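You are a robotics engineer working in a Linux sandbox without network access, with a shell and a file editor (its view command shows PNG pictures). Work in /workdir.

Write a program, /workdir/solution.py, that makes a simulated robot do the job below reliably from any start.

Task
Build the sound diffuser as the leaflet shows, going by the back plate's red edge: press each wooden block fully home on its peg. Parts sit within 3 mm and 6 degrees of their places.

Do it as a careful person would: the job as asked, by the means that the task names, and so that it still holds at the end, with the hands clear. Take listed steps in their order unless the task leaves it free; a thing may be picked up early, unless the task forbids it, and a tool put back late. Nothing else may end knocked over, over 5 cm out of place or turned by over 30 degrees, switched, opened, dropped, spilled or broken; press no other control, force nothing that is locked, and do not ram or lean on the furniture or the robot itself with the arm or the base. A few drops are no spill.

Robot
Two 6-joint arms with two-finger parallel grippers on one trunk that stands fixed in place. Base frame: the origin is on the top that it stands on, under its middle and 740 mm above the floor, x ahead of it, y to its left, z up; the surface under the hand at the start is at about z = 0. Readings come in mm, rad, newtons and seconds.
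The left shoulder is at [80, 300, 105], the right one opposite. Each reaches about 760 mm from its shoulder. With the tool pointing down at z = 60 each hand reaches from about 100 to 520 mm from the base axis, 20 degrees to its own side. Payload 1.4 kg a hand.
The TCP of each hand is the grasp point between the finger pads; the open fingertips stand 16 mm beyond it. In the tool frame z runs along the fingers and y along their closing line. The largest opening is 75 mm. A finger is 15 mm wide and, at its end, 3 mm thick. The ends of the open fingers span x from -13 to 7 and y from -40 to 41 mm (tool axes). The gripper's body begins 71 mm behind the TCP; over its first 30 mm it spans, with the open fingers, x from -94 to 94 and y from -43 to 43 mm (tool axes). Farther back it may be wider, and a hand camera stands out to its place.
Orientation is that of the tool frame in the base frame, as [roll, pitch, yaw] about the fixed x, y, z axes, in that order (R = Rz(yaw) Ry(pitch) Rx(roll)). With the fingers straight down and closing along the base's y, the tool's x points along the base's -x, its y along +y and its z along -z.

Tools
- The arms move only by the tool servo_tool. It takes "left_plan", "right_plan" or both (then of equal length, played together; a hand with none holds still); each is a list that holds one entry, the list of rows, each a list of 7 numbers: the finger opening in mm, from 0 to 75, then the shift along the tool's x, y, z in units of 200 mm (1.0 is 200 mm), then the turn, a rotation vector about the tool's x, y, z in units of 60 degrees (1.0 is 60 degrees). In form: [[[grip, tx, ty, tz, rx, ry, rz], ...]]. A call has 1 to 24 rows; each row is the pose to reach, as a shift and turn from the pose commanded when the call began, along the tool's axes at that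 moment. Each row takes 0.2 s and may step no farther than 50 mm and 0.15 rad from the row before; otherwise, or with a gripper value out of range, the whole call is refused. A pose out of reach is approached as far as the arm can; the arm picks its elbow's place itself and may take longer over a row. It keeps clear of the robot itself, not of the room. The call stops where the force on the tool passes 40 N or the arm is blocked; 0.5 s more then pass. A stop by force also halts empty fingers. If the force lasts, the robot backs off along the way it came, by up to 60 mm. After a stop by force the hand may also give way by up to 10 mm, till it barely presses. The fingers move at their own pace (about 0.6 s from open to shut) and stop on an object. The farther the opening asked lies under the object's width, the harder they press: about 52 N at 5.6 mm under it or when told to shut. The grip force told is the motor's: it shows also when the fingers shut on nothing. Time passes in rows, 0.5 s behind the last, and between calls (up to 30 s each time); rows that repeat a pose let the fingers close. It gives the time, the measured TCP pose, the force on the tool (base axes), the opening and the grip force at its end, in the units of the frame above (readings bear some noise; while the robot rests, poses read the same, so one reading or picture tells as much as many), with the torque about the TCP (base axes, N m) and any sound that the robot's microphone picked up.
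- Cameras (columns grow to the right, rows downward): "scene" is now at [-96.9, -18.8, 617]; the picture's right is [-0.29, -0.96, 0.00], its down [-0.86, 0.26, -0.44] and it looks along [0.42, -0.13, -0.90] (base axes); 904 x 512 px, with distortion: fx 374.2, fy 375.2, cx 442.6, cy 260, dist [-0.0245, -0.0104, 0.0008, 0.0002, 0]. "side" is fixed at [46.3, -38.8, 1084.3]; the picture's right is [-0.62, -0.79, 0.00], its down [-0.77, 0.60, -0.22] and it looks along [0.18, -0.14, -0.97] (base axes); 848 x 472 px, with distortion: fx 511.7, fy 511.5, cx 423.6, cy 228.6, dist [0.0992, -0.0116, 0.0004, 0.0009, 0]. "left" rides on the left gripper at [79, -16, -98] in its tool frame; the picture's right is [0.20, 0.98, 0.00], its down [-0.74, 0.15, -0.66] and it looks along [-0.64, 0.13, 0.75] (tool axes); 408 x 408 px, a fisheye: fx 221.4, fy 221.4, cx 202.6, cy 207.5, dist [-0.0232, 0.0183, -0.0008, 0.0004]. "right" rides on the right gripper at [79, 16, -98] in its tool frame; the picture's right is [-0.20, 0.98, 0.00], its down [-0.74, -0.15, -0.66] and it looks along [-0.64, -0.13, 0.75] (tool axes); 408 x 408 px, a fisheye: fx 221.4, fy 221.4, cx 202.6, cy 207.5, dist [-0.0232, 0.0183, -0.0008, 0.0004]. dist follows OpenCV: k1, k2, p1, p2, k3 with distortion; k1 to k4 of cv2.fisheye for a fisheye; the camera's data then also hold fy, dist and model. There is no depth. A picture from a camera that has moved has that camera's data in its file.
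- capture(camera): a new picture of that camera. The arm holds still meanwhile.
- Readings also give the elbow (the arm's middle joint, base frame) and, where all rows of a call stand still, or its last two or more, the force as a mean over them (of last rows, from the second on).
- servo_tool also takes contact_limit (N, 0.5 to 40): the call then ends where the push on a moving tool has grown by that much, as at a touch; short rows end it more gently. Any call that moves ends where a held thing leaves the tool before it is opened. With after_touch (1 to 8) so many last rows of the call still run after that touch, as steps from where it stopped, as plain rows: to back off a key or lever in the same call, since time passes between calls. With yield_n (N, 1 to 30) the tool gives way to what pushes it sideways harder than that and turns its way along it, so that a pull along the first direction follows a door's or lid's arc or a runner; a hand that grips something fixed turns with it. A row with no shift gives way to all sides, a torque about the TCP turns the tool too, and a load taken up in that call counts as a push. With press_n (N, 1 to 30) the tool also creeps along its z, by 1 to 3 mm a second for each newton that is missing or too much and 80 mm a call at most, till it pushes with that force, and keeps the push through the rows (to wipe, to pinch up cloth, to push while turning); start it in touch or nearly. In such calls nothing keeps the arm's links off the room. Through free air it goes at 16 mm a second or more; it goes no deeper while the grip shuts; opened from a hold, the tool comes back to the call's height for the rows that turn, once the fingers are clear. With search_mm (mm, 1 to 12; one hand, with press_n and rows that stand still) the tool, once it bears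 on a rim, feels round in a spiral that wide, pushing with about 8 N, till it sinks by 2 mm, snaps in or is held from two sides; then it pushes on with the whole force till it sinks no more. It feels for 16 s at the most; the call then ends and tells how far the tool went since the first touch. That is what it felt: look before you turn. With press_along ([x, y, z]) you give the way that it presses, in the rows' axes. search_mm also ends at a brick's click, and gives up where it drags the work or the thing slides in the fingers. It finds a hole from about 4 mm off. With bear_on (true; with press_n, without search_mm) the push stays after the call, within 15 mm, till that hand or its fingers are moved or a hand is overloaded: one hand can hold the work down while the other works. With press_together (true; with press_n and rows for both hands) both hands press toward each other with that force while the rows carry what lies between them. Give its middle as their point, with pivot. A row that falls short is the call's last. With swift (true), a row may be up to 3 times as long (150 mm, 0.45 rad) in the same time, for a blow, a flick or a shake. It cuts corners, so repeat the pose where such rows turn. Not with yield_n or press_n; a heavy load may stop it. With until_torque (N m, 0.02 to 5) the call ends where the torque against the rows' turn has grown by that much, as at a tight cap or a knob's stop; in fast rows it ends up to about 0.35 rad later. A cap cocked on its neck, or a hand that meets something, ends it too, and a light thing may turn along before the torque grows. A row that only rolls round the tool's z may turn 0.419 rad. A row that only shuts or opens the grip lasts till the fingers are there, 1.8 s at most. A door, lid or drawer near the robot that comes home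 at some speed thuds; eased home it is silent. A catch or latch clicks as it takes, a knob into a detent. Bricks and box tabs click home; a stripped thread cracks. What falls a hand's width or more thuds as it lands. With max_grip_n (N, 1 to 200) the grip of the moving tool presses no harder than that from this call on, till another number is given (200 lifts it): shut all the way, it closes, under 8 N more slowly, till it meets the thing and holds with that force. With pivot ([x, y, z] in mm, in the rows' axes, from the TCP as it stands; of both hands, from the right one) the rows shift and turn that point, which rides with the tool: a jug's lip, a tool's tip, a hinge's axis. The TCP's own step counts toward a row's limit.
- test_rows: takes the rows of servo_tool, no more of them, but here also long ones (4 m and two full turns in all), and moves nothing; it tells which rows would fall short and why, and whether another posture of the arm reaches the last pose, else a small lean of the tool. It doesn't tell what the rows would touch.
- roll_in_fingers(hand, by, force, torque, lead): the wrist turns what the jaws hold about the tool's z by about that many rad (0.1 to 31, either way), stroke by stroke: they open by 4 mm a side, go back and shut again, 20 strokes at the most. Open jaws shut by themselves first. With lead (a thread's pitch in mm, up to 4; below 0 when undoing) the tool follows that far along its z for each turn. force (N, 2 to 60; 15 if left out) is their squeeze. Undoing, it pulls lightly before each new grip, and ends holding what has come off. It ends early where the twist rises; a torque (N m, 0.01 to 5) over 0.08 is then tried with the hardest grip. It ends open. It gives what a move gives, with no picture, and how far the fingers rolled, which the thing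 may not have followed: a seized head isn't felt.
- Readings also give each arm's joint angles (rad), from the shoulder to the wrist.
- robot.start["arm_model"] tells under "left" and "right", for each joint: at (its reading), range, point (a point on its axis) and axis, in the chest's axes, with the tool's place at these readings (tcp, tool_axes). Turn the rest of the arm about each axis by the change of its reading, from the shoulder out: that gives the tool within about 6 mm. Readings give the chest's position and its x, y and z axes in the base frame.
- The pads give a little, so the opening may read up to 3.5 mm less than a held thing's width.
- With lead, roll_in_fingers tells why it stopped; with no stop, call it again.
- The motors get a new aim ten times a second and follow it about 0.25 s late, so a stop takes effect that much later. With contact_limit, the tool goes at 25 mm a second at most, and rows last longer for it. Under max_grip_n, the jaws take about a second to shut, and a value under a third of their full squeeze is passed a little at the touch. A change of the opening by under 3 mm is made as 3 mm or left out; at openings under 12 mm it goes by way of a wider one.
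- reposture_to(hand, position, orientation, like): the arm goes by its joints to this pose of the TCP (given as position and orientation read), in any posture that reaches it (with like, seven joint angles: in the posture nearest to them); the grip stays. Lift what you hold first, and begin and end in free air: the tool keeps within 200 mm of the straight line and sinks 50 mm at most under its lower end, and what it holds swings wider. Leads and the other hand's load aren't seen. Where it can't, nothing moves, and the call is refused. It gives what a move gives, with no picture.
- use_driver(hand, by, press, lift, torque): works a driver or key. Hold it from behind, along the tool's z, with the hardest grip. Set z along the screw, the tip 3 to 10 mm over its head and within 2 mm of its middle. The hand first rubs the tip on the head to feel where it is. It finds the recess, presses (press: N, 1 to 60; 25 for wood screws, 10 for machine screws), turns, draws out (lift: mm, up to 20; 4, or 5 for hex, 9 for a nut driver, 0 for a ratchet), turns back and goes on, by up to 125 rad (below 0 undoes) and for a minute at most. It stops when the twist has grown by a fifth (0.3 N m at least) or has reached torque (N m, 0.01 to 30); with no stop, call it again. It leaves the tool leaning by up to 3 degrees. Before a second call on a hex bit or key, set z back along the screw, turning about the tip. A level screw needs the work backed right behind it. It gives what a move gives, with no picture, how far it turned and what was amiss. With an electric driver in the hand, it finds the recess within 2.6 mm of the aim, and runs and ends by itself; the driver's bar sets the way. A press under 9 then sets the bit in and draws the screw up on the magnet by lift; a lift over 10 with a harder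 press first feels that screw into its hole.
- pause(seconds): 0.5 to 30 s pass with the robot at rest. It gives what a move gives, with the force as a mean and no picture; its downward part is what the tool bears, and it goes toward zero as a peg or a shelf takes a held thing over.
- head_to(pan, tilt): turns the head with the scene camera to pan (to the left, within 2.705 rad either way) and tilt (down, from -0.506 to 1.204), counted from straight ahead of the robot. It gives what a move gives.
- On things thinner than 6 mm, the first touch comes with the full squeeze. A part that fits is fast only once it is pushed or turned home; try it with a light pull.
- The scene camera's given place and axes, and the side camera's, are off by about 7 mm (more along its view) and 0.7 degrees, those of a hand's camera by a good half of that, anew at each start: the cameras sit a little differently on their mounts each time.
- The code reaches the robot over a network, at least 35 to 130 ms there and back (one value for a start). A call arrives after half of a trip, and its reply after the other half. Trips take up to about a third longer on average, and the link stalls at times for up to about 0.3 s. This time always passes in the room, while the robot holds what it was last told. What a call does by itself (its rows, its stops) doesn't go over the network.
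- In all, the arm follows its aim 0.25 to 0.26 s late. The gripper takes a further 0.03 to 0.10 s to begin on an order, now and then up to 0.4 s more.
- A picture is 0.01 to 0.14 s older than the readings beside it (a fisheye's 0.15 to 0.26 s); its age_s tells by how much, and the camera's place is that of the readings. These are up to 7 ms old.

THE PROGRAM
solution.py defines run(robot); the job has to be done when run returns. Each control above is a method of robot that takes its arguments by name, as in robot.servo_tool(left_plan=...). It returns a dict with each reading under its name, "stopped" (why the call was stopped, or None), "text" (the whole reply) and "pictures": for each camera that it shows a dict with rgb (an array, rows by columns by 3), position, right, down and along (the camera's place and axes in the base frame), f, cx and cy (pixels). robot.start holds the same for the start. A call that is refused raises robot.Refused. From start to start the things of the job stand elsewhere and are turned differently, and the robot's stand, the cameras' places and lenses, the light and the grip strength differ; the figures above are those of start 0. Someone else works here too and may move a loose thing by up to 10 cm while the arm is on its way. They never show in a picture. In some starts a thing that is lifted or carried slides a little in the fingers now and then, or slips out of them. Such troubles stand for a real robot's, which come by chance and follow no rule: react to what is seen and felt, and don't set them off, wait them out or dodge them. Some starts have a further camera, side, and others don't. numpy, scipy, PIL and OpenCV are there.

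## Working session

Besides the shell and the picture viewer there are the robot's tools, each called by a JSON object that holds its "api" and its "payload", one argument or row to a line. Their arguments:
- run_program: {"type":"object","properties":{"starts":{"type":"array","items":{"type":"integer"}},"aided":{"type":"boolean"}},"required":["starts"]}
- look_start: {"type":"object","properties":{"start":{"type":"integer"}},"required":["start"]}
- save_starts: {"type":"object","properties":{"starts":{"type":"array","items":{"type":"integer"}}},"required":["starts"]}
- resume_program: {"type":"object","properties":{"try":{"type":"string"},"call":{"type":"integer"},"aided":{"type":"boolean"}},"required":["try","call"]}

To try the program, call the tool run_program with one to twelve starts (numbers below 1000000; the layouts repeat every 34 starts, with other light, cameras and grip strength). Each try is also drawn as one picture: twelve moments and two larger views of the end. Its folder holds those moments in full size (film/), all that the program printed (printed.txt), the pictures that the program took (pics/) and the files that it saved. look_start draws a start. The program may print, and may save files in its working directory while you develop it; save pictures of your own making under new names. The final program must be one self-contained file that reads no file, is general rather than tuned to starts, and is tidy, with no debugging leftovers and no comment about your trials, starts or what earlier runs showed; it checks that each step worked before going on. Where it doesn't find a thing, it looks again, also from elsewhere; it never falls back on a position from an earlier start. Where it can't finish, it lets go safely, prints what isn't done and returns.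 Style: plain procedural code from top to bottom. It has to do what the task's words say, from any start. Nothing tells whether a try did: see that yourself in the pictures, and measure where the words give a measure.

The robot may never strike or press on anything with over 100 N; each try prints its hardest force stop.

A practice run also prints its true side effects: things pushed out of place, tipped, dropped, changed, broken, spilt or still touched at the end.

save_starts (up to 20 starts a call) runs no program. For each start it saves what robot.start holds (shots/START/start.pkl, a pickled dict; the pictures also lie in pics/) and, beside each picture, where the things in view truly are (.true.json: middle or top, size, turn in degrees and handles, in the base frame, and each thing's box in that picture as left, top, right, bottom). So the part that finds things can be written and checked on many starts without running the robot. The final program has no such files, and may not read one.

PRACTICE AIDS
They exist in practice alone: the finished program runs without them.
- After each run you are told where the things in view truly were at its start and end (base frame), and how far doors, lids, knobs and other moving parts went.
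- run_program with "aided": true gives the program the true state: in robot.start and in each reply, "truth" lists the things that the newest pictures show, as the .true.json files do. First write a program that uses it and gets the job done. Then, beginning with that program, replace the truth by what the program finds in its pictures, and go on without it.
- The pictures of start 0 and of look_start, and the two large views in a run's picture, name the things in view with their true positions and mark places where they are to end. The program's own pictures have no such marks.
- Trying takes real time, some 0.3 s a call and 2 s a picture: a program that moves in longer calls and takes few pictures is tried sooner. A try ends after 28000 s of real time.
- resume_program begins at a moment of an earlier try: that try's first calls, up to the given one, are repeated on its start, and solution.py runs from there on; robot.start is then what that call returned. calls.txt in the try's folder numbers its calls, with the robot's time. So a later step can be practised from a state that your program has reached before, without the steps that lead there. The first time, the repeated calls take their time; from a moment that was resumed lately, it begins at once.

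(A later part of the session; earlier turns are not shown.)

```bash
cd /workdir; cat src/70_work.py
```

```text
# ---------------------------------------------------------------- taking blocks and putting them down

def hover_height(job, arm, tool, least):
    """How far above a pose the hand is clear of the things around it."""
    heights = np.arange(least, least + 121, 10.0)
    joints = joints_for(arm, np.array([shift(h * EZ) @ tool for h in heights]))
    width = arm["grip"] if arm["held"] is None else SIDE
    worth = (np.minimum(arm_room(arm, joints, width, obstacles(job), arm["held"]), 40)
             + 2 * np.minimum(own_room(arm, joints, width, arm["held"]) - 8, 0) - 0.12 * heights)
    return heights[np.where(reach_room(arm, joints) > 0.06, worth, -1e3 - heights).argmax()]


def avoid(job, arm, tool, refused=False):
    """Keep later plans off a pose that went badly, or that the robot won't take. Returns False."""
    job["avoid"].append((arm["hand"], joints_for(arm, tool), 0.15, 1.0))
    if refused:
        job["avoid"].append((arm["hand"], joints_for(arm, tool), 0.05, np.inf))
    return False


def within_reach(job, arm, tool):
    """Ask the robot whether the arm can take a pose at all."""
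    joints = joints_for(arm, tool)
    aim = in_range(arm, joints - joint_errors(arm, joints, np.zeros(6), arm["errors"]))
    return "no clear posture" not in test_aims(job, arm, [aim]) or avoid(job, arm, tool, True)


def come_over(job, arm, tool, least):
    """Travel to a place above a pose, and make sure that the arm can go down from there."""
    if not travel(job, arm, shift(hover_height(job, arm, tool, least) * EZ) @ tool):
        return avoid(job, arm, tool)
    retake_aim(job, arm)
    path = joints_for(arm, np.array(between(true_tool(arm), tool, 15, 0.2)))
    return "fall short" not in test_aims(job, arm, aims_along(arm, path)) or avoid(job, arm, tool, True)


def go_up(job, arm):
    return rise(job, arm, hover_height(job, arm, true_tool(arm), 40))


def has_room(job, arm, tool, width, left_out=None):
    return np.isfinite(tool_costs(job, arm, tool[None], width, obstacles(job, left_out), 20, -2.0))[0]


def holds(arm):
    return abs(arm["width"] - SIDE) < 3.5


def as_held(arm, target):
    """The tool's pose that brings the held block to a target."""
    return target @ inv(arm["held"]["pose"])


def learn_mount(arm):
    """Correct the camera's mount by the held block, which the pads have centred."""
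    miss, slopes = -arm["held"]["pose"][1:2, 3], np.zeros((1, len(ERROR_SIGMA)))
    slopes[0, 18:24] = np.r_[EY, np.cross(arm["held"]["pose"][:3, 3] - true_mount(arm)[:3, 3], EY)]
    prior = slopes @ arm["cov"] @ slopes.T + 1.2 ** 2
    if miss[0] ** 2 < 9 * prior[0, 0]:
        learn_errors(arm, slopes, miss, prior, np.zeros((1, 1)))


def grasp_pose(move, height=0):
    """Where the tool takes the block of a move, or a height above that in the plane of the pads."""
    tool = nudge(move["block"]["pose"], move["skew"]) @ move["grasp"]
    return shift(height * (EZ - tool[2, 1] * tool[:3, 1])) @ tool


def pick_up(job, arm, move):
    """Try to take a block. Returns False after a setback; the hand also stays empty where a new plan is needed."""
    block, planned = move["block"], grasp_pose(move)
    arm["grip"] = PICK_WIDTH
    if not (within_reach(job, arm, planned) and within_reach(job, arm, move["target"] @ move["grasp"])
            and come_over(job, arm, planned, 40)):
        return True
    for height in (28, 0):
        view = look(job, arm)
        if view is None or not blocks_in_place(job, view, planned, block):
            job["doubted"] = [view] if view else []
            return view is None and avoid(job, arm, planned)
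        change = offset(grasp_pose(move), planned)
        if (np.linalg.norm(change[:3]) > 12 or np.linalg.norm(change[3:]) > 12 * DEG
                or not has_room(job, arm, grasp_pose(move), PICK_WIDTH, block)):
            return go_up(job, arm)
        if not glide(job, arm, grasp_pose(move, height), 10):
            return avoid(job, arm, planned)
    tool = grasp_pose(move)
    for _ in range(2):
        if distance(true_tool(arm), tool) > 2.8:
            glide(job, arm, tool)
    if distance(true_tool(arm), tool) < 6:
        set_grip(job, arm, 0)
    if not holds(arm):
        return avoid(job, arm, planned)
    held = inv(move["grasp"])
    held[[0, 2], 3] = (inv(true_tool(arm)) @ block["pose"])[[0, 2], 3]
    arm["held"] = dict(block, pose=held)
    job["blocks"] = [b for b in job["blocks"] if b is not block]
    if not go_up(job, arm) or not holds(arm):
        return False
    hand_view(job, arm)
    if arm["held"]["support"] > 0.6:
        learn_mount(arm)
    return arm["held"]["support"] > 0.4


def put_down(job, arm, target):
    """Set the held block down on the board."""
    if not has_room(job, arm, as_held(arm, target), PICK_WIDTH) or not come_over(job, arm, as_held(arm, target), 30):
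        return False
    for height, stride in ((10, 12), (-1, 4)):
        view = look(job, arm)
        if view:
            blocks_in_place(job, view, target)
        if not holds(arm) or not has_room(job, arm, as_held(arm, target), PICK_WIDTH):
            return avoid(job, arm, as_held(arm, target))
        if not glide(job, arm, shift(height * EZ) @ as_held(arm, target), stride):
            return False
    for _ in range(2):
        if (true_tool(arm) - as_held(arm, target))[2, 3] > 1.5:
            glide(job, arm, shift(-2 * EZ) @ as_held(arm, target))
    if (true_tool(arm) - as_held(arm, target))[2, 3] > 7 or not holds(arm):
        return avoid(job, arm, as_held(arm, target))
    pose = target.copy()
    pose[:2, 3] = (true_tool(arm) @ arm["held"]["pose"])[:2, 3]
    job["blocks"].append(dict(arm["held"], pose=pose, cov=spread((3, 3, 0.5), (0.5, 0.5, 4))))
    arm["held"] = None
    set_grip(job, arm, PICK_WIDTH)
    return go_up(job, arm)


def let_go(job, arm):
    """Free a hand after a setback; a block that it still holds is put down where there is room."""
    for _ in range(4):
        if arm["held"] is not None and holds(arm):
            go_up(job, arm)
            hand_view(job, arm)
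            target = plan_put_down(job, arm)
            if target is not None:
                put_down(job, arm, target)
    if arm["held"] is not None and holds(arm):
        drop = corners(dict(arm["held"], pose=true_tool(arm) @ arm["held"]["pose"]))[:, 2].min() - BOARD_TOP
        glide(job, arm, shift(-drop * EZ) @ true_tool(arm), 5)
    arm["held"] = None
    set_grip(job, arm, PICK_WIDTH)
    go_up(job, arm)


# ---------------------------------------------------------------- pressing blocks home

JOINT_STIFFNESS = np.array([80.0, 80.0, 80.0, 10.0, 10.0, 10.0]) * 1000
# With a block in the hand the push stays under the robot's stop, whose backing off would lift the plate.
HELD_FORCES, TAMP_FORCES = (30, 35), (30, 37, 52)


def foot_of(arm):
    return arm["held"]["pose"] @ shift(-arm["held"]["half"][2] * EZ)


def foot_miss(arm, seat):
    """The step from where the held block's foot is to where it is to go."""
    return offset(seat @ shift(-arm["held"]["half"][2] * EZ), true_tool(arm) @ foot_of(arm))


def line_up(job, arm, goal, tolerance):
    """Bring the held block to a pose, and steer it till the camera sees it there."""
    if not glide(job, arm, as_held(arm, goal), 8):
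        return False
    for _ in range(6):
        if not holds(arm) or look(job, arm, False) is None or arm["held"]["support"] < 0.4:
            return False
        miss = foot_miss(arm, goal)
        tilt = np.linalg.norm(miss[3:5])
        if miss[2] < -7.5:
            return False
        if np.linalg.norm(miss[:2]) < tolerance and abs(miss[5]) < 1.4 * tolerance * DEG and tilt < 2 * DEG:
            return True
        joints = true_joints(arm)
        weights = np.array([1, 1, 0.1, 30, 30, 60])
        reluctance = np.diag([40, 400, 400, 25, 25, 8] if tilt < 1.7 * DEG and miss[2] < 3 else np.zeros(6))
        slopes = np.vstack([weights[:, None] * jacobian(arm["hand"], joints, foot_of(arm)), reluctance])
        if not follow(job, arm, [joints + np.linalg.lstsq(slopes, np.r_[weights * miss, np.zeros(6)], rcond=None)[0]], 2):
            return False
    return True


def rims(job, cell):
    """The heights over a seat that its block has to pass, each with a shift away from what stands that high."""
    shifts = {}
    for r, c in job["done"]:
        away = PEG_XY[cell] - PEG_XY[r, c]
        if np.abs(away).max() < 1.5 * PITCH:
            height = LENGTH[DESIGN[r][c]]
            shifts[height] = shifts.get(height, 0) + away / PITCH * (0.3 if away.all() else 1)
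    return [(height, job["plate"][:3, :2] @ np.clip(1.5 * shifts[height], -1.5, 1.5))
            for height in sorted(shifts, reverse=True)]


def lower_past(job, arm, place, rim, tolerance):
    """Lower the held block past an edge that stands so high over a place. Tells whether it went by."""
    for _ in range(4):
        if not holds(arm) or not has_room(job, arm, as_held(arm, place), RELEASE_WIDTH):
            return False
        if (line_up(job, arm, shift((rim + 5) * EZ) @ place, tolerance)
                and glide(job, arm, as_held(arm, shift((rim - 10) * EZ) @ place), 3)
                and -foot_miss(arm, place)[2] < rim - 4):
            return True
        rise(job, arm, 10)
    return False


def press_with(job, arm, point, force):
    """Move the motors' aims so that a point of the tool bears straight down with a force."""
    per_newton = jacobian(arm["hand"], ik(arm["hand"], arm["read"]), point)[2] / JOINT_STIFFNESS
    more = (force - arm["force"][2]) * np.array([0.3, 0.65, 1, 1, 1])
    aims = in_range(arm, ik(arm["hand"], arm["aim"]) - more[:, None] * per_newton)
    return (more[-1] < 0 or "fall short" not in test_aims(job, arm, aims)) and play(job, arm, aims)


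def bear_down(job, arm, point, forces, snaps):
    """Press harder and harder till more than so many snaps have been heard; then ease off."""
    for force in forces:
        if not press_with(job, arm, point, force) or job["snaps"] > snaps:
            break
    if not arm["aim_lost"]:
        press_with(job, arm, point, 5)
    return job["snaps"] > snaps


def seat_error(job, view, cell):
    """How many mm a block is from its seat in a view; 0 where the view can't tell."""
    seat = seat_pose(job, cell)
    block = make_block(DESIGN[cell[0]][cell[1]], seat, spread((3, 3, 5), 3))
    rest = dict(job, done=[c for c in job["done"] if c != cell])
    fit([dict(view, cov=None)], [block], built_boxes(rest) + job["blocks"], (5, 3, 1.5))
    if block["shown"] < 8:
        return 0
    return distance(block["pose"], seat) if block["support"] > 0.35 else np.inf


def tamp(job, arm, cell):
    """Press a block that is on its peg home with the shut fingertips. Tells whether it snapped."""
    snaps, tip = job["snaps"], shift((3, 0, 16))
    top = seat_pose(job, cell)[:3, 3] + LENGTH[DESIGN[cell[0]][cell[1]]] / 2 * EZ
    tools = np.array([frame(tool_axes(heading * DEG, lean * DEG), top) @ inv(tip)
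                      for heading in range(0, 360, 15) for lean in (10, 25)])
    set_grip(job, arm, 0)
    for _ in range(3):
        costs = tool_costs(job, arm, shift(8 * EZ) @ tools, 0, obstacles(job), 30)
        tool = tools[costs.argmin()]
        if (np.isfinite(costs.min()) and come_over(job, arm, tool, 35) and look(job, arm)
                and glide(job, arm, shift(14 * EZ) @ tool) and look(job, arm) and glide(job, arm, tool, 3)):
            bear_down(job, arm, tip, TAMP_FORCES, snaps)
            go_up(job, arm)
        if job["snaps"] > snaps:
            break
        avoid(job, arm, tool)
    set_grip(job, arm, PICK_WIDTH)
    return job["snaps"] > snaps


def press_home(job, arm, cell, seat):
    """Lower the held block between its neighbours onto its peg, press it home and let go."""
    snaps = job["snaps"]
    if not (has_room(job, arm, as_held(arm, seat), RELEASE_WIDTH)
            and come_over(job, arm, as_held(arm, seat), entry_height(job, cell) + 17)):
        return False
    look(job, arm, False)
    if not (all(lower_past(job, arm, shift(away) @ seat, rim, 1.8) for rim, away in rims(job, cell))
            and lower_past(job, arm, seat, PEG_TOP - PLATE_TOP, 1.2)):
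        return avoid(job, arm, as_held(arm, seat))
    snapped = bear_down(job, arm, foot_of(arm), HELD_FORCES, snaps)
    arm["held"] = None
    job["done"].append(cell)
    set_grip(job, arm, RELEASE_WIDTH)
    retake_aim(job, arm)
    glide(job, arm, shift(hover_height(job, arm, true_tool(arm), 40) * EZ) @ true_tool(arm), 12)
    if snapped:
        return True
    view = look(job, arm)
    if view and seat_error(job, view, cell) > 8:
        job["done"].remove(cell)
        return False
    if not tamp(job, arm, cell):
        job["unsure"].append(cell)
    return True


# ---------------------------------------------------------------- the job

def carry_out(job, move):
    """Make one move. Tells whether the blocks are still where they are thought to be."""
    arm, block = job["arms"][move["hand"]], move["block"]
    if block["socket"] < 1 and block["pose"][2, 2] < 0.7 and block["inspected"] < 2:
        inspect_ends(job, block)
        return True
    went_well = park(job, other_arm(job, arm)) and pick_up(job, arm, move)
    if went_well and arm["held"] is not None:
        if move["cell"]:
            went_well = press_home(job, arm, move["cell"], move["target"])
        else:
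            went_well = put_down(job, arm, move["target"])
    if not went_well:
        let_go(job, arm)
    return went_well


def fill_cell(job, cell):
    """Make moves till a cell has its block, finding the blocks anew after each setback."""
    setbacks = 0
    for _ in range(60):
        move = plan_move(job, cell)
        job["doubted"] = []
        if move["cost"] == np.inf:
            job["avoid"] = []
        if move["cost"] == np.inf or not carry_out(job, move):
            setbacks += 1
            survey(job, job["doubted"])
        if cell in job["done"] or setbacks > 8:
            break
    return cell in job["done"]


def run(robot):
    job = begin(robot)
    if job is None:
        print("Not done: the back plate wasn't found.")
        return
    survey(job, [])
    for cell in [(r, c) for kind in STEPS for r, c in CELLS if DESIGN[r][c] == kind]:
        if not fill_cell(job, cell):
            print("Not done: no block in (row, column)", [cell for cell in CELLS if cell not in job["done"]])
            break
    for arm in job["arms"].values():
        park(job, arm)
    if job["unsure"]:
        print("Pressed, but not heard to snap home: (row, column)", job["unsure"])
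```

```bash
cd /workdir; cat src/50_look.py src/55_survey.py src/60_plan.py
```

```text
# ---------------------------------------------------------------- looking

FINGER_HULL = np.array([(6, 0, 16), (-8, 0, 16), (6, 3, 16), (6, 24, -58), (6, 24, -75), (6, 0, -75),
                        (-56, 0, -70), (-56, 24, -70)], float)
BODY_HULL = corners(span_box("robot", np.eye(4), (-60, -60, -150), (8, 60, -66)))
FLIP = frame(rot(np.pi * EX), (0, 0, 0))


def mean_support(boxes):
    return sum(b["support"] * b["shown"] for b in boxes) / (sum(b["shown"] for b in boxes) + 10)


def blot_fingers(view, width):
    for side in (1, -1):
        blot(view, (FINGER_HULL + (0, width / 2, 0)) * (1, side, 1), 5)


def scene_view(job):
    """A picture from the head, placed by the back plate; None if that isn't in it."""
    view = make_view(job["robot"].capture(camera="scene")["pictures"]["scene"])
    for arm in job["arms"].values():
        for box in arm_boxes(arm, true_joints(arm)):
            blot(view, corners(box), 2)
    if job["plate"] is None:
        job["plate"] = find_plate(view)
    if job["plate"] is None:
        return None
    built = built_boxes(job)
    white = board_colour(view, job["plate"], built)
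    if white is None:
        return None
    read_colours(view, white)
    view["cov"] = spread(9, 0.9)
    aim_view(view, built, [], 5, 500)
    view["cov"] = fit([view], built, [], (4, 2.5, 1.5))[0]
    return view


def hand_view(job, arm):
    """A picture from a hand, in the tool's frame. A held block is measured in it."""
    view = make_view(job["robot"].capture(camera=arm["hand"])["pictures"][arm["hand"]])
    arm["read"] = view["pose"] @ inv(arm["mount"])
    view["pose"] = true_mount(arm)
    blot(view, BODY_HULL, 5)
    if arm["white"] is not None:
        read_colours(view, arm["white"])
    if arm["held"] is not None:
        measure_held(arm, view)
        blot(view, corners(arm["held"]), 3)
    blot_fingers(view, arm["width"])
    return view


def squared(pose):
    """The pose in the tool's frame that a block takes between the pads: centred and flat."""
    axis = np.abs(pose[1, :3]).argmax()
    turn = np.cross(pose[:3, axis] * np.sign(pose[1, axis]), EY)
    return nudge(pose, np.r_[-pose[1, 3] * EY, turn])


def measure_held(arm, view):
    """Fit the held block to a picture from its hand; it may have slid or turned between the pads."""
    start, tries = squared(arm["held"]["pose"]), []
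    for x, z, turn in [(0, 0, 0)] + [(x, z, t) for t in (0, 12, -12) for x, z in ((0, 7), (7, 0), (-7, 0), (0, -7))]:
        pose = nudge(start, np.array([x, 0, z, 0, turn * DEG, 0]))
        tries.append(dict(arm["held"], pose=pose, cov=spread((4, 2.5, 4), (0.5, 5, 0.5))))
        fit([view], tries[-1:], [], (6, 4, 2.5, 1.5))
        if tries[0]["support"] > 0.65:
            break
    arm["held"] = max(tries, key=lambda b: b["support"] * b["shown"] ** 0.5 * (1.1 if b is tries[0] else 1))
    if arm["held"]["support"] > 0.4:
        note_socket(view, arm["held"], [])
    else:
        arm["held"]["pose"] = start


def look(job, arm, loose=True):
    """Correct the arm's errors, and the places of the loose blocks, by a picture from its hand.

    Returns the view, or None if the picture doesn't match what should be there.
    """
    view = hand_view(job, arm)
    guess, slopes = camera_guess(arm)
    prior = slopes @ arm["cov"] @ slopes.T + spread(0.3, 0.08)
    view["pose"], idle = guess, other_arm(job, arm)
    for box in arm_boxes(idle, true_joints(idle)):
        blot(view, corners(box), 2)
    own = arm_boxes(arm, true_joints(arm))
    others = own[:1] + own[4:7] + ([] if loose else job["blocks"])
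    if arm["white"] is None:
        white = board_colour(view, job["plate"], built_boxes(job) + job["blocks"])
        read_colours(view, view["rgb"].mean((0, 1)) if white is None else white)
    for doubt, reach, count in ((1, 4, 150), (2, 7, 1200), (8, 7, 1200))[arm["white"] is None:]:
        built, blocks = built_boxes(job), [dict(b) for b in job["blocks"] if loose]
        view.update(pose=guess, cov=doubt * prior + spread(1, 0.2))
        aim_view(view, built + blocks, others, reach, count)
        view.update(guess=guess, cov=doubt * prior)
        posterior, *block_covs = fit([view], built + blocks, others, (5, 3, 2, 1.5))
        if mean_support(built + blocks) > 0.45:
            break
    else:
        return None
    arm["cov"] *= doubt
    learn_errors(arm, slopes, offset(view["pose"], guess), doubt * prior, posterior)
    view["cov"] = posterior
    if arm["white"] is None:
        arm["white"] = board_colour(view, job["plate"], built + blocks)
    for box in own[:1] + own[4:7]:
        blot(view, corners(box), 2)
    for block, seen, cov in zip(job["blocks"], blocks, block_covs):
        block["shown"], block["support"] = seen["shown"], seen["support"]
        if seen["support"] > 0.4:
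            block["pose"], block["cov"] = seen["pose"], cov + spread((1, 1, 0.2), (0.2, 0.2, 1))
            note_socket(view, block, built + [b for b in job["blocks"] if b is not block])
    return view


def end_faces(block):
    """Middles and normals of a block's socket end and top."""
    normals = np.array([-1, 1])[:, None] * block["pose"][:3, 2]
    return block["pose"][:3, 3] + normals * block["half"][2], normals


def note_socket(view, block, others):
    """Add what a picture tells about which end has the dark socket; the block's z is turned to suit.

    An end is cut into three by three patches, so that a shadow across it cancels out.
    """
    x, y = np.meshgrid(*[(-14, -13, -12, -4, 0, 4, 12, 13, 14)] * 2)
    square = np.c_[x.ravel(), y.ravel(), 0 * x.ravel()] @ block["pose"][:3, :3].T
    for sign, middle, normal in zip((1, -1), *end_faces(block)):
        way = view["pose"][:3, 3] - middle
        size = (way @ normal) / (way @ way) * view["focal"][0] * SIDE
        if size < 7:
            continue
        light = np.log(interpolate(view["rgb"], project(view, middle + square)).mean(1) + 4)
        light = np.where(in_sight(view, middle + square, others), light, np.nan).reshape(3, 3, 3, 3).mean((1, 3))
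        darker = light[::2, 1:2] + light[1:2, ::2] - light[::2, ::2] - light[1, 1]
        if np.isfinite(darker).any():
            block["socket"] += sign * np.clip((np.nanmedian(darker) - 0.17) / 0.12, -0.8, 1.5) * min((size - 5) / 12, 1.5)
    if block["socket"] < 0:
        block["pose"], block["socket"] = block["pose"] @ FLIP, -block["socket"]


def blocks_in_place(job, view, tool, wanted=None):
    """Tells whether a view shows the wanted block and those near a pose, if need be in new places."""
    doubtful = [b for b in job["blocks"]
                if b is wanted or (distance(b["pose"], tool) < 170 and b["shown"] > 10 and b["support"] < 0.35)]
    return all([find_again(job, view, block) for block in doubtful])


def sight_quality(view, points, normals):
    way = view["pose"][:3, 3] - points
    far = np.linalg.norm(way, axis=-1)
    return np.clip((way * normals).sum(-1) / far - 0.15, 0, 0.6) * np.minimum(view["focal"][0] / far, 1.2) ** 2


def find_lookout(job, arm, points, normals, weights):
    """A free tool pose from which the hand's camera sees the points well, and its worth."""
    joints = job["random"].uniform((-1.8, -1.1, 0.7, -0.3, -1.1, -1.9), (1.8, 1.2, 2.7, 1.4, 1.1, 1.9), (20000, 6))
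    tools = fk(arm["hand"], joints)
    able = (np.abs(tools[:, 2, 3] - 160) < 90) & (tools[:, 2, 2] < -0.4) & (reach_room(arm, joints) > 0.12)
    able &= (np.abs(tools[:, 0, 3] - 270) < 230) & (np.abs(tools[:, 1, 3] - job["plate"][1, 3]) < 450)
    joints, tools = joints[able], base_shift(arm) @ tools[able]
    idle = other_arm(job, arm)
    room = arm_room(arm, joints, arm["grip"], obstacles(job) + arm_boxes(idle, idle["parked"]))
    free = (room > (45 if arm["white"] is None else 30)) & (own_room(arm, joints, arm["grip"]) > 20)
    joints, tools = joints[free], tools[free]
    lens = dict(make_view(job["robot"].start["pictures"][arm["hand"]]), pose=true_mount(arm))
    blot(lens, BODY_HULL, 15)
    blot_fingers(lens, arm["grip"])
    lens["usable"] = cv2.erode(lens["usable"], np.ones((25, 25)))
    known = built_boxes(job) + job["blocks"]
    marks = np.array([box["pose"][:3, 3] + box["half"][2] * EZ for box in known])
    local = (np.vstack([points, marks]) - tools[:, None, :3, 3]) @ tools[:, :3, :3]
    framed = nearest(lens["usable"], project(lens, local))
    worth = np.array([weights * sight_quality(dict(lens, pose=tool @ lens["pose"]), points, normals) for tool in tools])
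    worth = worth * framed[:, :len(points)] * np.minimum(framed[:, len(points):].sum(1, keepdims=True) / 8, 1) ** 2
    best = (0, None)
    for i in np.argsort(-worth.sum(1))[:40]:
        own = arm_boxes(arm, joints[i])
        clear = ray_entry((tools[i] @ lens["pose"])[:3, 3], points + 2 * normals, known + own[:1] + own[4:7]).min(1) > 1
        best = max(best, (worth[i] @ clear, tools[i]), key=lambda pair: pair[0])
    return best


def search_points(job):
    """Places where a loose block may be, weighted by how likely that is."""
    x, y = np.meshgrid(np.arange(-225, 200, 35.0), np.arange(-385, 460, 35.0))
    on_board = (np.abs(x) < 180) & (np.abs(y) < 360) & (np.abs(y) > 120)
    return apply(job["plate"], np.c_[x.ravel(), y.ravel(), np.full(x.size, 35)]), np.where(on_board, 1, 0.2).ravel()


def next_lookout(job, arm, views):
    """Look from a hand at what the views so far have shown least. Returns the views with the new one."""
    points, weights = search_points(job)
    normals = np.tile(EZ, (len(points), 1))
    seen = sum(sight_quality(v, points, normals) * in_sight(v, points, built_boxes(job) + job["blocks"]) for v in views)
    tool = find_lookout(job, arm, points, normals, weights / (0.15 + seen) ** 2)[1]
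    view = look(job, arm) if tool is not None and park(job, other_arm(job, arm)) and travel(job, arm, tool) else None
    return views + [view] if view else views


def rise(job, arm, height):
    """Lift the tool straight up by a height, or as far as the arm allows."""
    tool = true_tool(arm)
    tools = np.array([shift(h * EZ) @ tool for h in np.linspace(height, 0, 12)])
    able = reach_room(arm, joints_for(arm, tools)) > min(0.03, reach_room(arm, true_joints(arm)) - 0.01)
    return glide(job, arm, tools[able.argmax()], 25, 0)


def survey(job, views):
    """Find the loose blocks anew in the given views and in new ones from the head and from both hands."""
    job["surveyed"] = False
    for arm in job["arms"].values():
        if true_tool(arm)[2, 3] < 150:
            rise(job, arm, 170 - true_tool(arm)[2, 3])
        park(job, arm)
    scene = scene_view(job)
    if scene:
        job["leaflet"], views = find_leaflet(scene, job["plate"]), views + [scene]
    job["blocks"] = find_blocks(job, views)
    for count, hand in enumerate(("left", "right", "right", "right", "left", "right")):
        views = next_lookout(job, job["arms"][hand], views)
        job["blocks"] = find_blocks(job, views)
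        if count >= 2 and len(job["blocks"]) + len(job["done"]) == len(CELLS):
            break
    for block in job["blocks"]:
        for view in views:
            note_socket(view, block, built_boxes(job) + [b for b in job["blocks"] if b is not block])
    job["surveyed"] = True
    return views


def inspect_ends(job, block):
    """Look at an end of a block to learn where its socket is, and at other doubtful ends on the way."""
    blocks = [b for b in job["blocks"] if b["socket"] < 1]
    points, normals = (np.concatenate(part) for part in zip(*map(end_faces, blocks)))
    weights = np.repeat([1 if b is block else 0.25 for b in blocks], 2)
    worth, tool, arm = max([find_lookout(job, arm, points, normals, weights) + (arm,) for arm in job["arms"].values()],
                           key=lambda choice: choice[0] * (0.6 if is_parked(choice[2]) else 1))
    block["inspected"] += 1
    if worth > 0 and park(job, other_arm(job, arm)) and travel(job, arm, tool):
        look(job, arm)


def begin(robot):
    """Find the back plate and the leaflet; None if they aren't to be seen."""
    job = {"robot": robot, "arms": {hand: make_arm(robot.start, hand) for hand in HANDS}, "plate": None,
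           "blocks": [], "done": [], "unsure": [], "avoid": [], "snaps": 0, "surveyed": False,
           "random": np.random.default_rng(0)}
    for pan, tilt in ((-0.3, 1.05), (0.1, 1.1), (-0.6, 1.0), (0.5, 1.0), (0.0, 0.8)):
        take_readings(job, robot.head_to(pan=pan, tilt=tilt))
        view = scene_view(job)
        if view:
            job["leaflet"] = find_leaflet(view, job["plate"])
            return job
    return None
# ---------------------------------------------------------------- choosing grasps and places

PICK_WIDTH, RELEASE_WIDTH = 60.0, 53.0
LEANS = np.arange(-180, 180, 10) * DEG
QUARTERS = np.array([frame(rot(k * 90 * DEG * EZ), (0, 0, 0)) for k in range(4)])
# A block that is hard to get at may be gripped higher and askew; the pads then square it.
SKEWS = np.array([(0, 0, z, x * DEG, y * DEG, yaw * DEG) for z in (0, 7) for yaw in (0, 8, -8, 16, -16, 24, -24)
                  for x, y in ((0, 0), (10, 0), (-10, 0), (0, 10), (0, -10))])
SKEW_COSTS = np.abs(SKEWS) @ (0, 0, 0.1, 6, 6, 4) + 0.6 * SKEWS.any(1)


@functools.lru_cache(maxsize=None)
def grasp_table(kind):
    """Tool poses in a block's frame, at its top, middle and socket and from all round, and their costs."""
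    end = LENGTH[kind] / 2 - min(10, LENGTH[kind] / 4)
    tools = np.array([frame(tool_axes(0, lean), (0, 0, z)) @ shift((0, 0, -8)) for z in (end, 0, -end) for lean in LEANS])
    balls = np.vstack([BODY_BALLS, CAMERA_BALLS])
    room = (box_distance(apply_each(tools, balls[:, :3]), make_block(kind, np.eye(4))) - balls[:, 3]).min(1)
    inward = np.sign(tools[:, 2, 3].round(3)) * np.tile(np.cos(LEANS), 3)
    return tools, np.where((room > 8) & (inward > -0.4), np.exp(-room / 8) + 0.1 * (inward != 0) * (1 - inward), np.inf)


def tool_costs(job, arm, tools, width, boxes, lift, margin=0.5):
    """Cost of each tool pose, reached from straight above: it grows as room runs short."""
    idle = other_arm(job, arm)
    boxes = boxes + [dict(box, half=box["half"] + 10) for box in arm_boxes(idle, idle["parked"])]
    costs = np.full(tools.shape[:-2], np.inf)
    able = (tools[..., 2, 2] < -0.3) & (np.abs(tools[..., 2, 1]) < 0.45)
    joints = joints_for(arm, tools[able])
    slack = np.minimum(reach_room(arm, joints), reach_room(arm, joints_for(arm, shift(lift * EZ) @ tools[able])) + 0.02)
    enough = slack > 0.06 + 0.02 * margin
    able[able], joints, slack = enough, joints[enough], slack[enough]
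    room, own = arm_room(arm, joints, width, boxes), own_room(arm, joints, width)
    cost = (2 * np.exp(-np.clip(room, 0, 30) / 3) + np.exp(-slack / 0.1) + 0.4 * (1 + tools[able][:, 2, 2])
            + 1.5 * np.exp(-np.maximum(own, 0) / 8) + 0.4 * np.maximum(-own, 0))
    for hand, failed, reach, penalty in job["avoid"]:
        if hand == arm["hand"]:
            cost[np.abs(joints - failed).max(1) < reach] += penalty
    costs[able] = np.where((room > margin) & (own > 2 * margin - 11), cost, np.inf)
    return costs


def grasp_costs(job, kind, poses, boxes):
    """Costs of holding a block that rests in the given poses, by pose, quarter turn, and hand with grasp."""
    grasps, own_costs = grasp_table(kind)
    usable = np.isfinite(own_costs)
    tools = poses[:, None, None] @ QUARTERS[:, None] @ grasps[usable]
    costs = np.full((len(poses), 4, len(HANDS), len(grasps)), np.inf)
    for i, hand in enumerate(HANDS):
        costs[:, :, i, usable] = tool_costs(job, job["arms"][hand], tools, PICK_WIDTH, boxes, 40) + own_costs[usable]
    return costs.reshape(len(poses), 4, -1)


def entry_height(job, cell):
    """How far above its seat a block is clear of its neighbours and its peg."""
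    heights = [LENGTH[DESIGN[r][c]] for r, c in job["done"] if max(abs(r - cell[0]), abs(c - cell[1])) == 1]
    return max(heights + [PEG_TOP - PLATE_TOP])


def seat_costs(job, cell, boxes):
    """Costs of pressing a block home, by quarter turn and hand with grasp."""
    grasps = grasp_table(DESIGN[cell[0]][cell[1]])[0]
    usable = np.nonzero((LEANS > -15 * DEG) & (LEANS < 45 * DEG))[0]
    tools = seat_pose(job, cell) @ QUARTERS[:, None] @ grasps[usable]
    costs = np.full((4, len(HANDS), len(grasps)), np.inf)
    for i, hand in enumerate(HANDS):
        far = np.linalg.norm(tools[..., :2, 3] - ARM_BASE[hand][:2], axis=-1) / 470
        costs[:, i, usable] = (tool_costs(job, job["arms"][hand], tools, RELEASE_WIDTH, boxes, entry_height(job, cell) + 15)
                               + far ** 4 + 0.5 * (LEANS[usable] - 15 * DEG) ** 2)
    return costs.reshape(4, -1)


def resting_poses(job, kind, boxes, lying):
    """Free places on the board where a block can stand, or also lie."""
    x, y = np.meshgrid(np.arange(-95, 96, 10.0), np.arange(-330, 331, 10.0))
    points = apply(job["plate"], np.c_[x.ravel(), y.ravel(), np.full(x.size, BOARD_TOP + 10)])
    things = [box for box in boxes if box["kind"] != "board"]
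    free = np.min([box_distance(points, box) for box in things], 0)
    turns = [(rot(yaw * DEG * EZ), LENGTH[kind] / 2) for yaw in (0, 30, 60)]
    turns += [(rot(yaw * DEG * EZ) @ rot(90 * DEG * EY), SIDE / 2) for yaw in range(0, 360, 30) if lying]
    poses = []
    while free.max() > 42:
        spot = points[np.where(free > 42, np.minimum(free, 100), 0).argmax()]
        free[np.linalg.norm(points - spot, axis=1) < 55] = 0
        poses += [frame(axes, np.r_[spot[:2], BOARD_TOP + height]) for axes, height in turns]
    poses = np.array(poses).reshape(-1, 4, 4)
    points = apply_each(poses, block_balls(make_block(kind, np.eye(4)))[:, :3])
    room = np.min([box_distance(points, box).min(1) - 7 for box in things], 0)
    on_board = (np.abs(apply(inv(job["plate"]), points)[..., :2]) < np.array(BOARD_HALF) - 12).all((1, 2))
    return poses[(room > 12) & on_board]


def pick_costs(job, block, boxes, askew):
    """Costs of taking a block, by skew with quarter turn, and hand with grasp."""
    poses = np.array([nudge(block["pose"], skew) for skew in (SKEWS if askew else SKEWS[:1])])
    costs = grasp_costs(job, block["kind"], poses, boxes) + SKEW_COSTS[:len(poses), None, None]
    return costs.reshape(4 * len(poses), -1)


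def make_move(block, picks, choice, target, places, cost, cell=None):
    """A move of one block with the chosen hand and grasp, in the best quarter turns."""
    grasps = grasp_table(block["kind"])[0]
    skew, turn = divmod(picks[:, choice].argmin(), 4)
    return {"block": block, "hand": HANDS[choice // len(grasps)], "skew": SKEWS[skew], "cell": cell, "cost": cost,
            "grasp": QUARTERS[turn] @ grasps[choice % len(grasps)],
            "target": target @ QUARTERS[places[:, choice].argmin()] @ inv(QUARTERS[turn])}


def cheapest(moves):
    return min(moves + [{"cost": np.inf}], key=lambda move: move["cost"])


def plan_block(job, block, cell, stops, askew):
    """First move of the cheapest way of a block to a cell, putting it down at most so often on the way."""
    kind, boxes = block["kind"], obstacles(job, block)
    picks, seats = pick_costs(job, block, boxes, askew), seat_costs(job, cell, boxes)
    pick, to_go = picks.min(0), seats.min(0)
    if stops and np.isfinite(pick).any():
        poses = resting_poses(job, kind, boxes, stops > 2)
        if len(poses):
            rests = grasp_costs(job, kind, poses, boxes)
            rest = rests.min(1)
            for _ in range(stops):
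                by_way_of = rest + 0.8 + (rest + to_go).min(1)[:, None]
                to_go = np.minimum(seats.min(0), by_way_of.min(0))
    choice = (pick + to_go).argmin()
    cost = pick[choice] + to_go[choice]
    if to_go[choice] < seats[:, choice].min():
        spot = by_way_of[:, choice].argmin()
        return make_move(block, picks, choice, poses[spot], rests[spot], cost)
    return make_move(block, picks, choice, seat_pose(job, cell), seats, cost, cell)


def plan_aside(job, block, place):
    """The cheapest move of a block away from a place."""
    boxes = obstacles(job, block)
    poses = resting_poses(job, block["kind"], boxes, True)
    poses = poses[distance(poses, place) > 130]
    if not len(poses):
        return cheapest([])
    picks, rests = pick_costs(job, block, boxes, True), grasp_costs(job, block["kind"], poses, boxes)
    totals = picks.min(0) + rests.min(1) + 0.7 * (poses[:, 2, 2] < 0.5)[:, None]
    spot, choice = np.unravel_index(totals.argmin(), totals.shape)
    return make_move(block, picks, choice, poses[spot], rests[spot], totals.min())


def plan_move(job, cell):
    """The next move toward filling a cell; its cost is infinite if there is none."""
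    kind, seat = DESIGN[cell[0]][cell[1]], seat_pose(job, cell)
    shaft = make_box("zone", seat, (SIDE / 2 + 3, SIDE / 2 + 3, 200))
    in_the_way = [b for b in job["blocks"] if box_distance(apply(b["pose"], lattice(5) * b["half"]), shaft).min() < 0]
    wanted = [b for b in in_the_way or job["blocks"] if b["kind"] == kind]
    if len(in_the_way) > 1 or not wanted:
        return cheapest([plan_aside(job, block, seat) for block in in_the_way])
    best = cheapest([])
    for stops, askew, enough in ((0, False, 1.6), (2, False, 2.8), (3, False, 3.8), (3, True, 5.5)):
        best = cheapest([best] + [plan_block(job, block, cell, stops, askew) for block in wanted])
        if best["cost"] < enough:
            return best
    for block in wanted:
        for other in job["blocks"]:
            place = min(block["pose"], seat, key=lambda pose: distance(pose, other["pose"]))
            if other is not block and distance(place, other["pose"]) < 150:
                rest = dict(job, blocks=[b for b in job["blocks"] if b is not other])
                later = plan_block(rest, block, cell, 3, True)["cost"] + 0.8
                if later < best["cost"]:
                    aside = plan_aside(job, other, place)
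                    best = cheapest([best, dict(aside, cost=aside["cost"] + later)])
    return best


def plan_put_down(job, arm):
    """The easiest place to put down the block in a hand, as it is held; None if there is none."""
    boxes = obstacles(job)
    poses = (resting_poses(job, arm["held"]["kind"], boxes, True)[:, None] @ QUARTERS).reshape(-1, 4, 4)
    poses = np.concatenate([poses, poses @ FLIP])
    costs = tool_costs(job, arm, poses @ inv(arm["held"]["pose"]), PICK_WIDTH, boxes, 40) + 0.7 * (1 - poses[:, 2, 2])
    return poses[costs.argmin()] if np.isfinite(costs).any() else None
```

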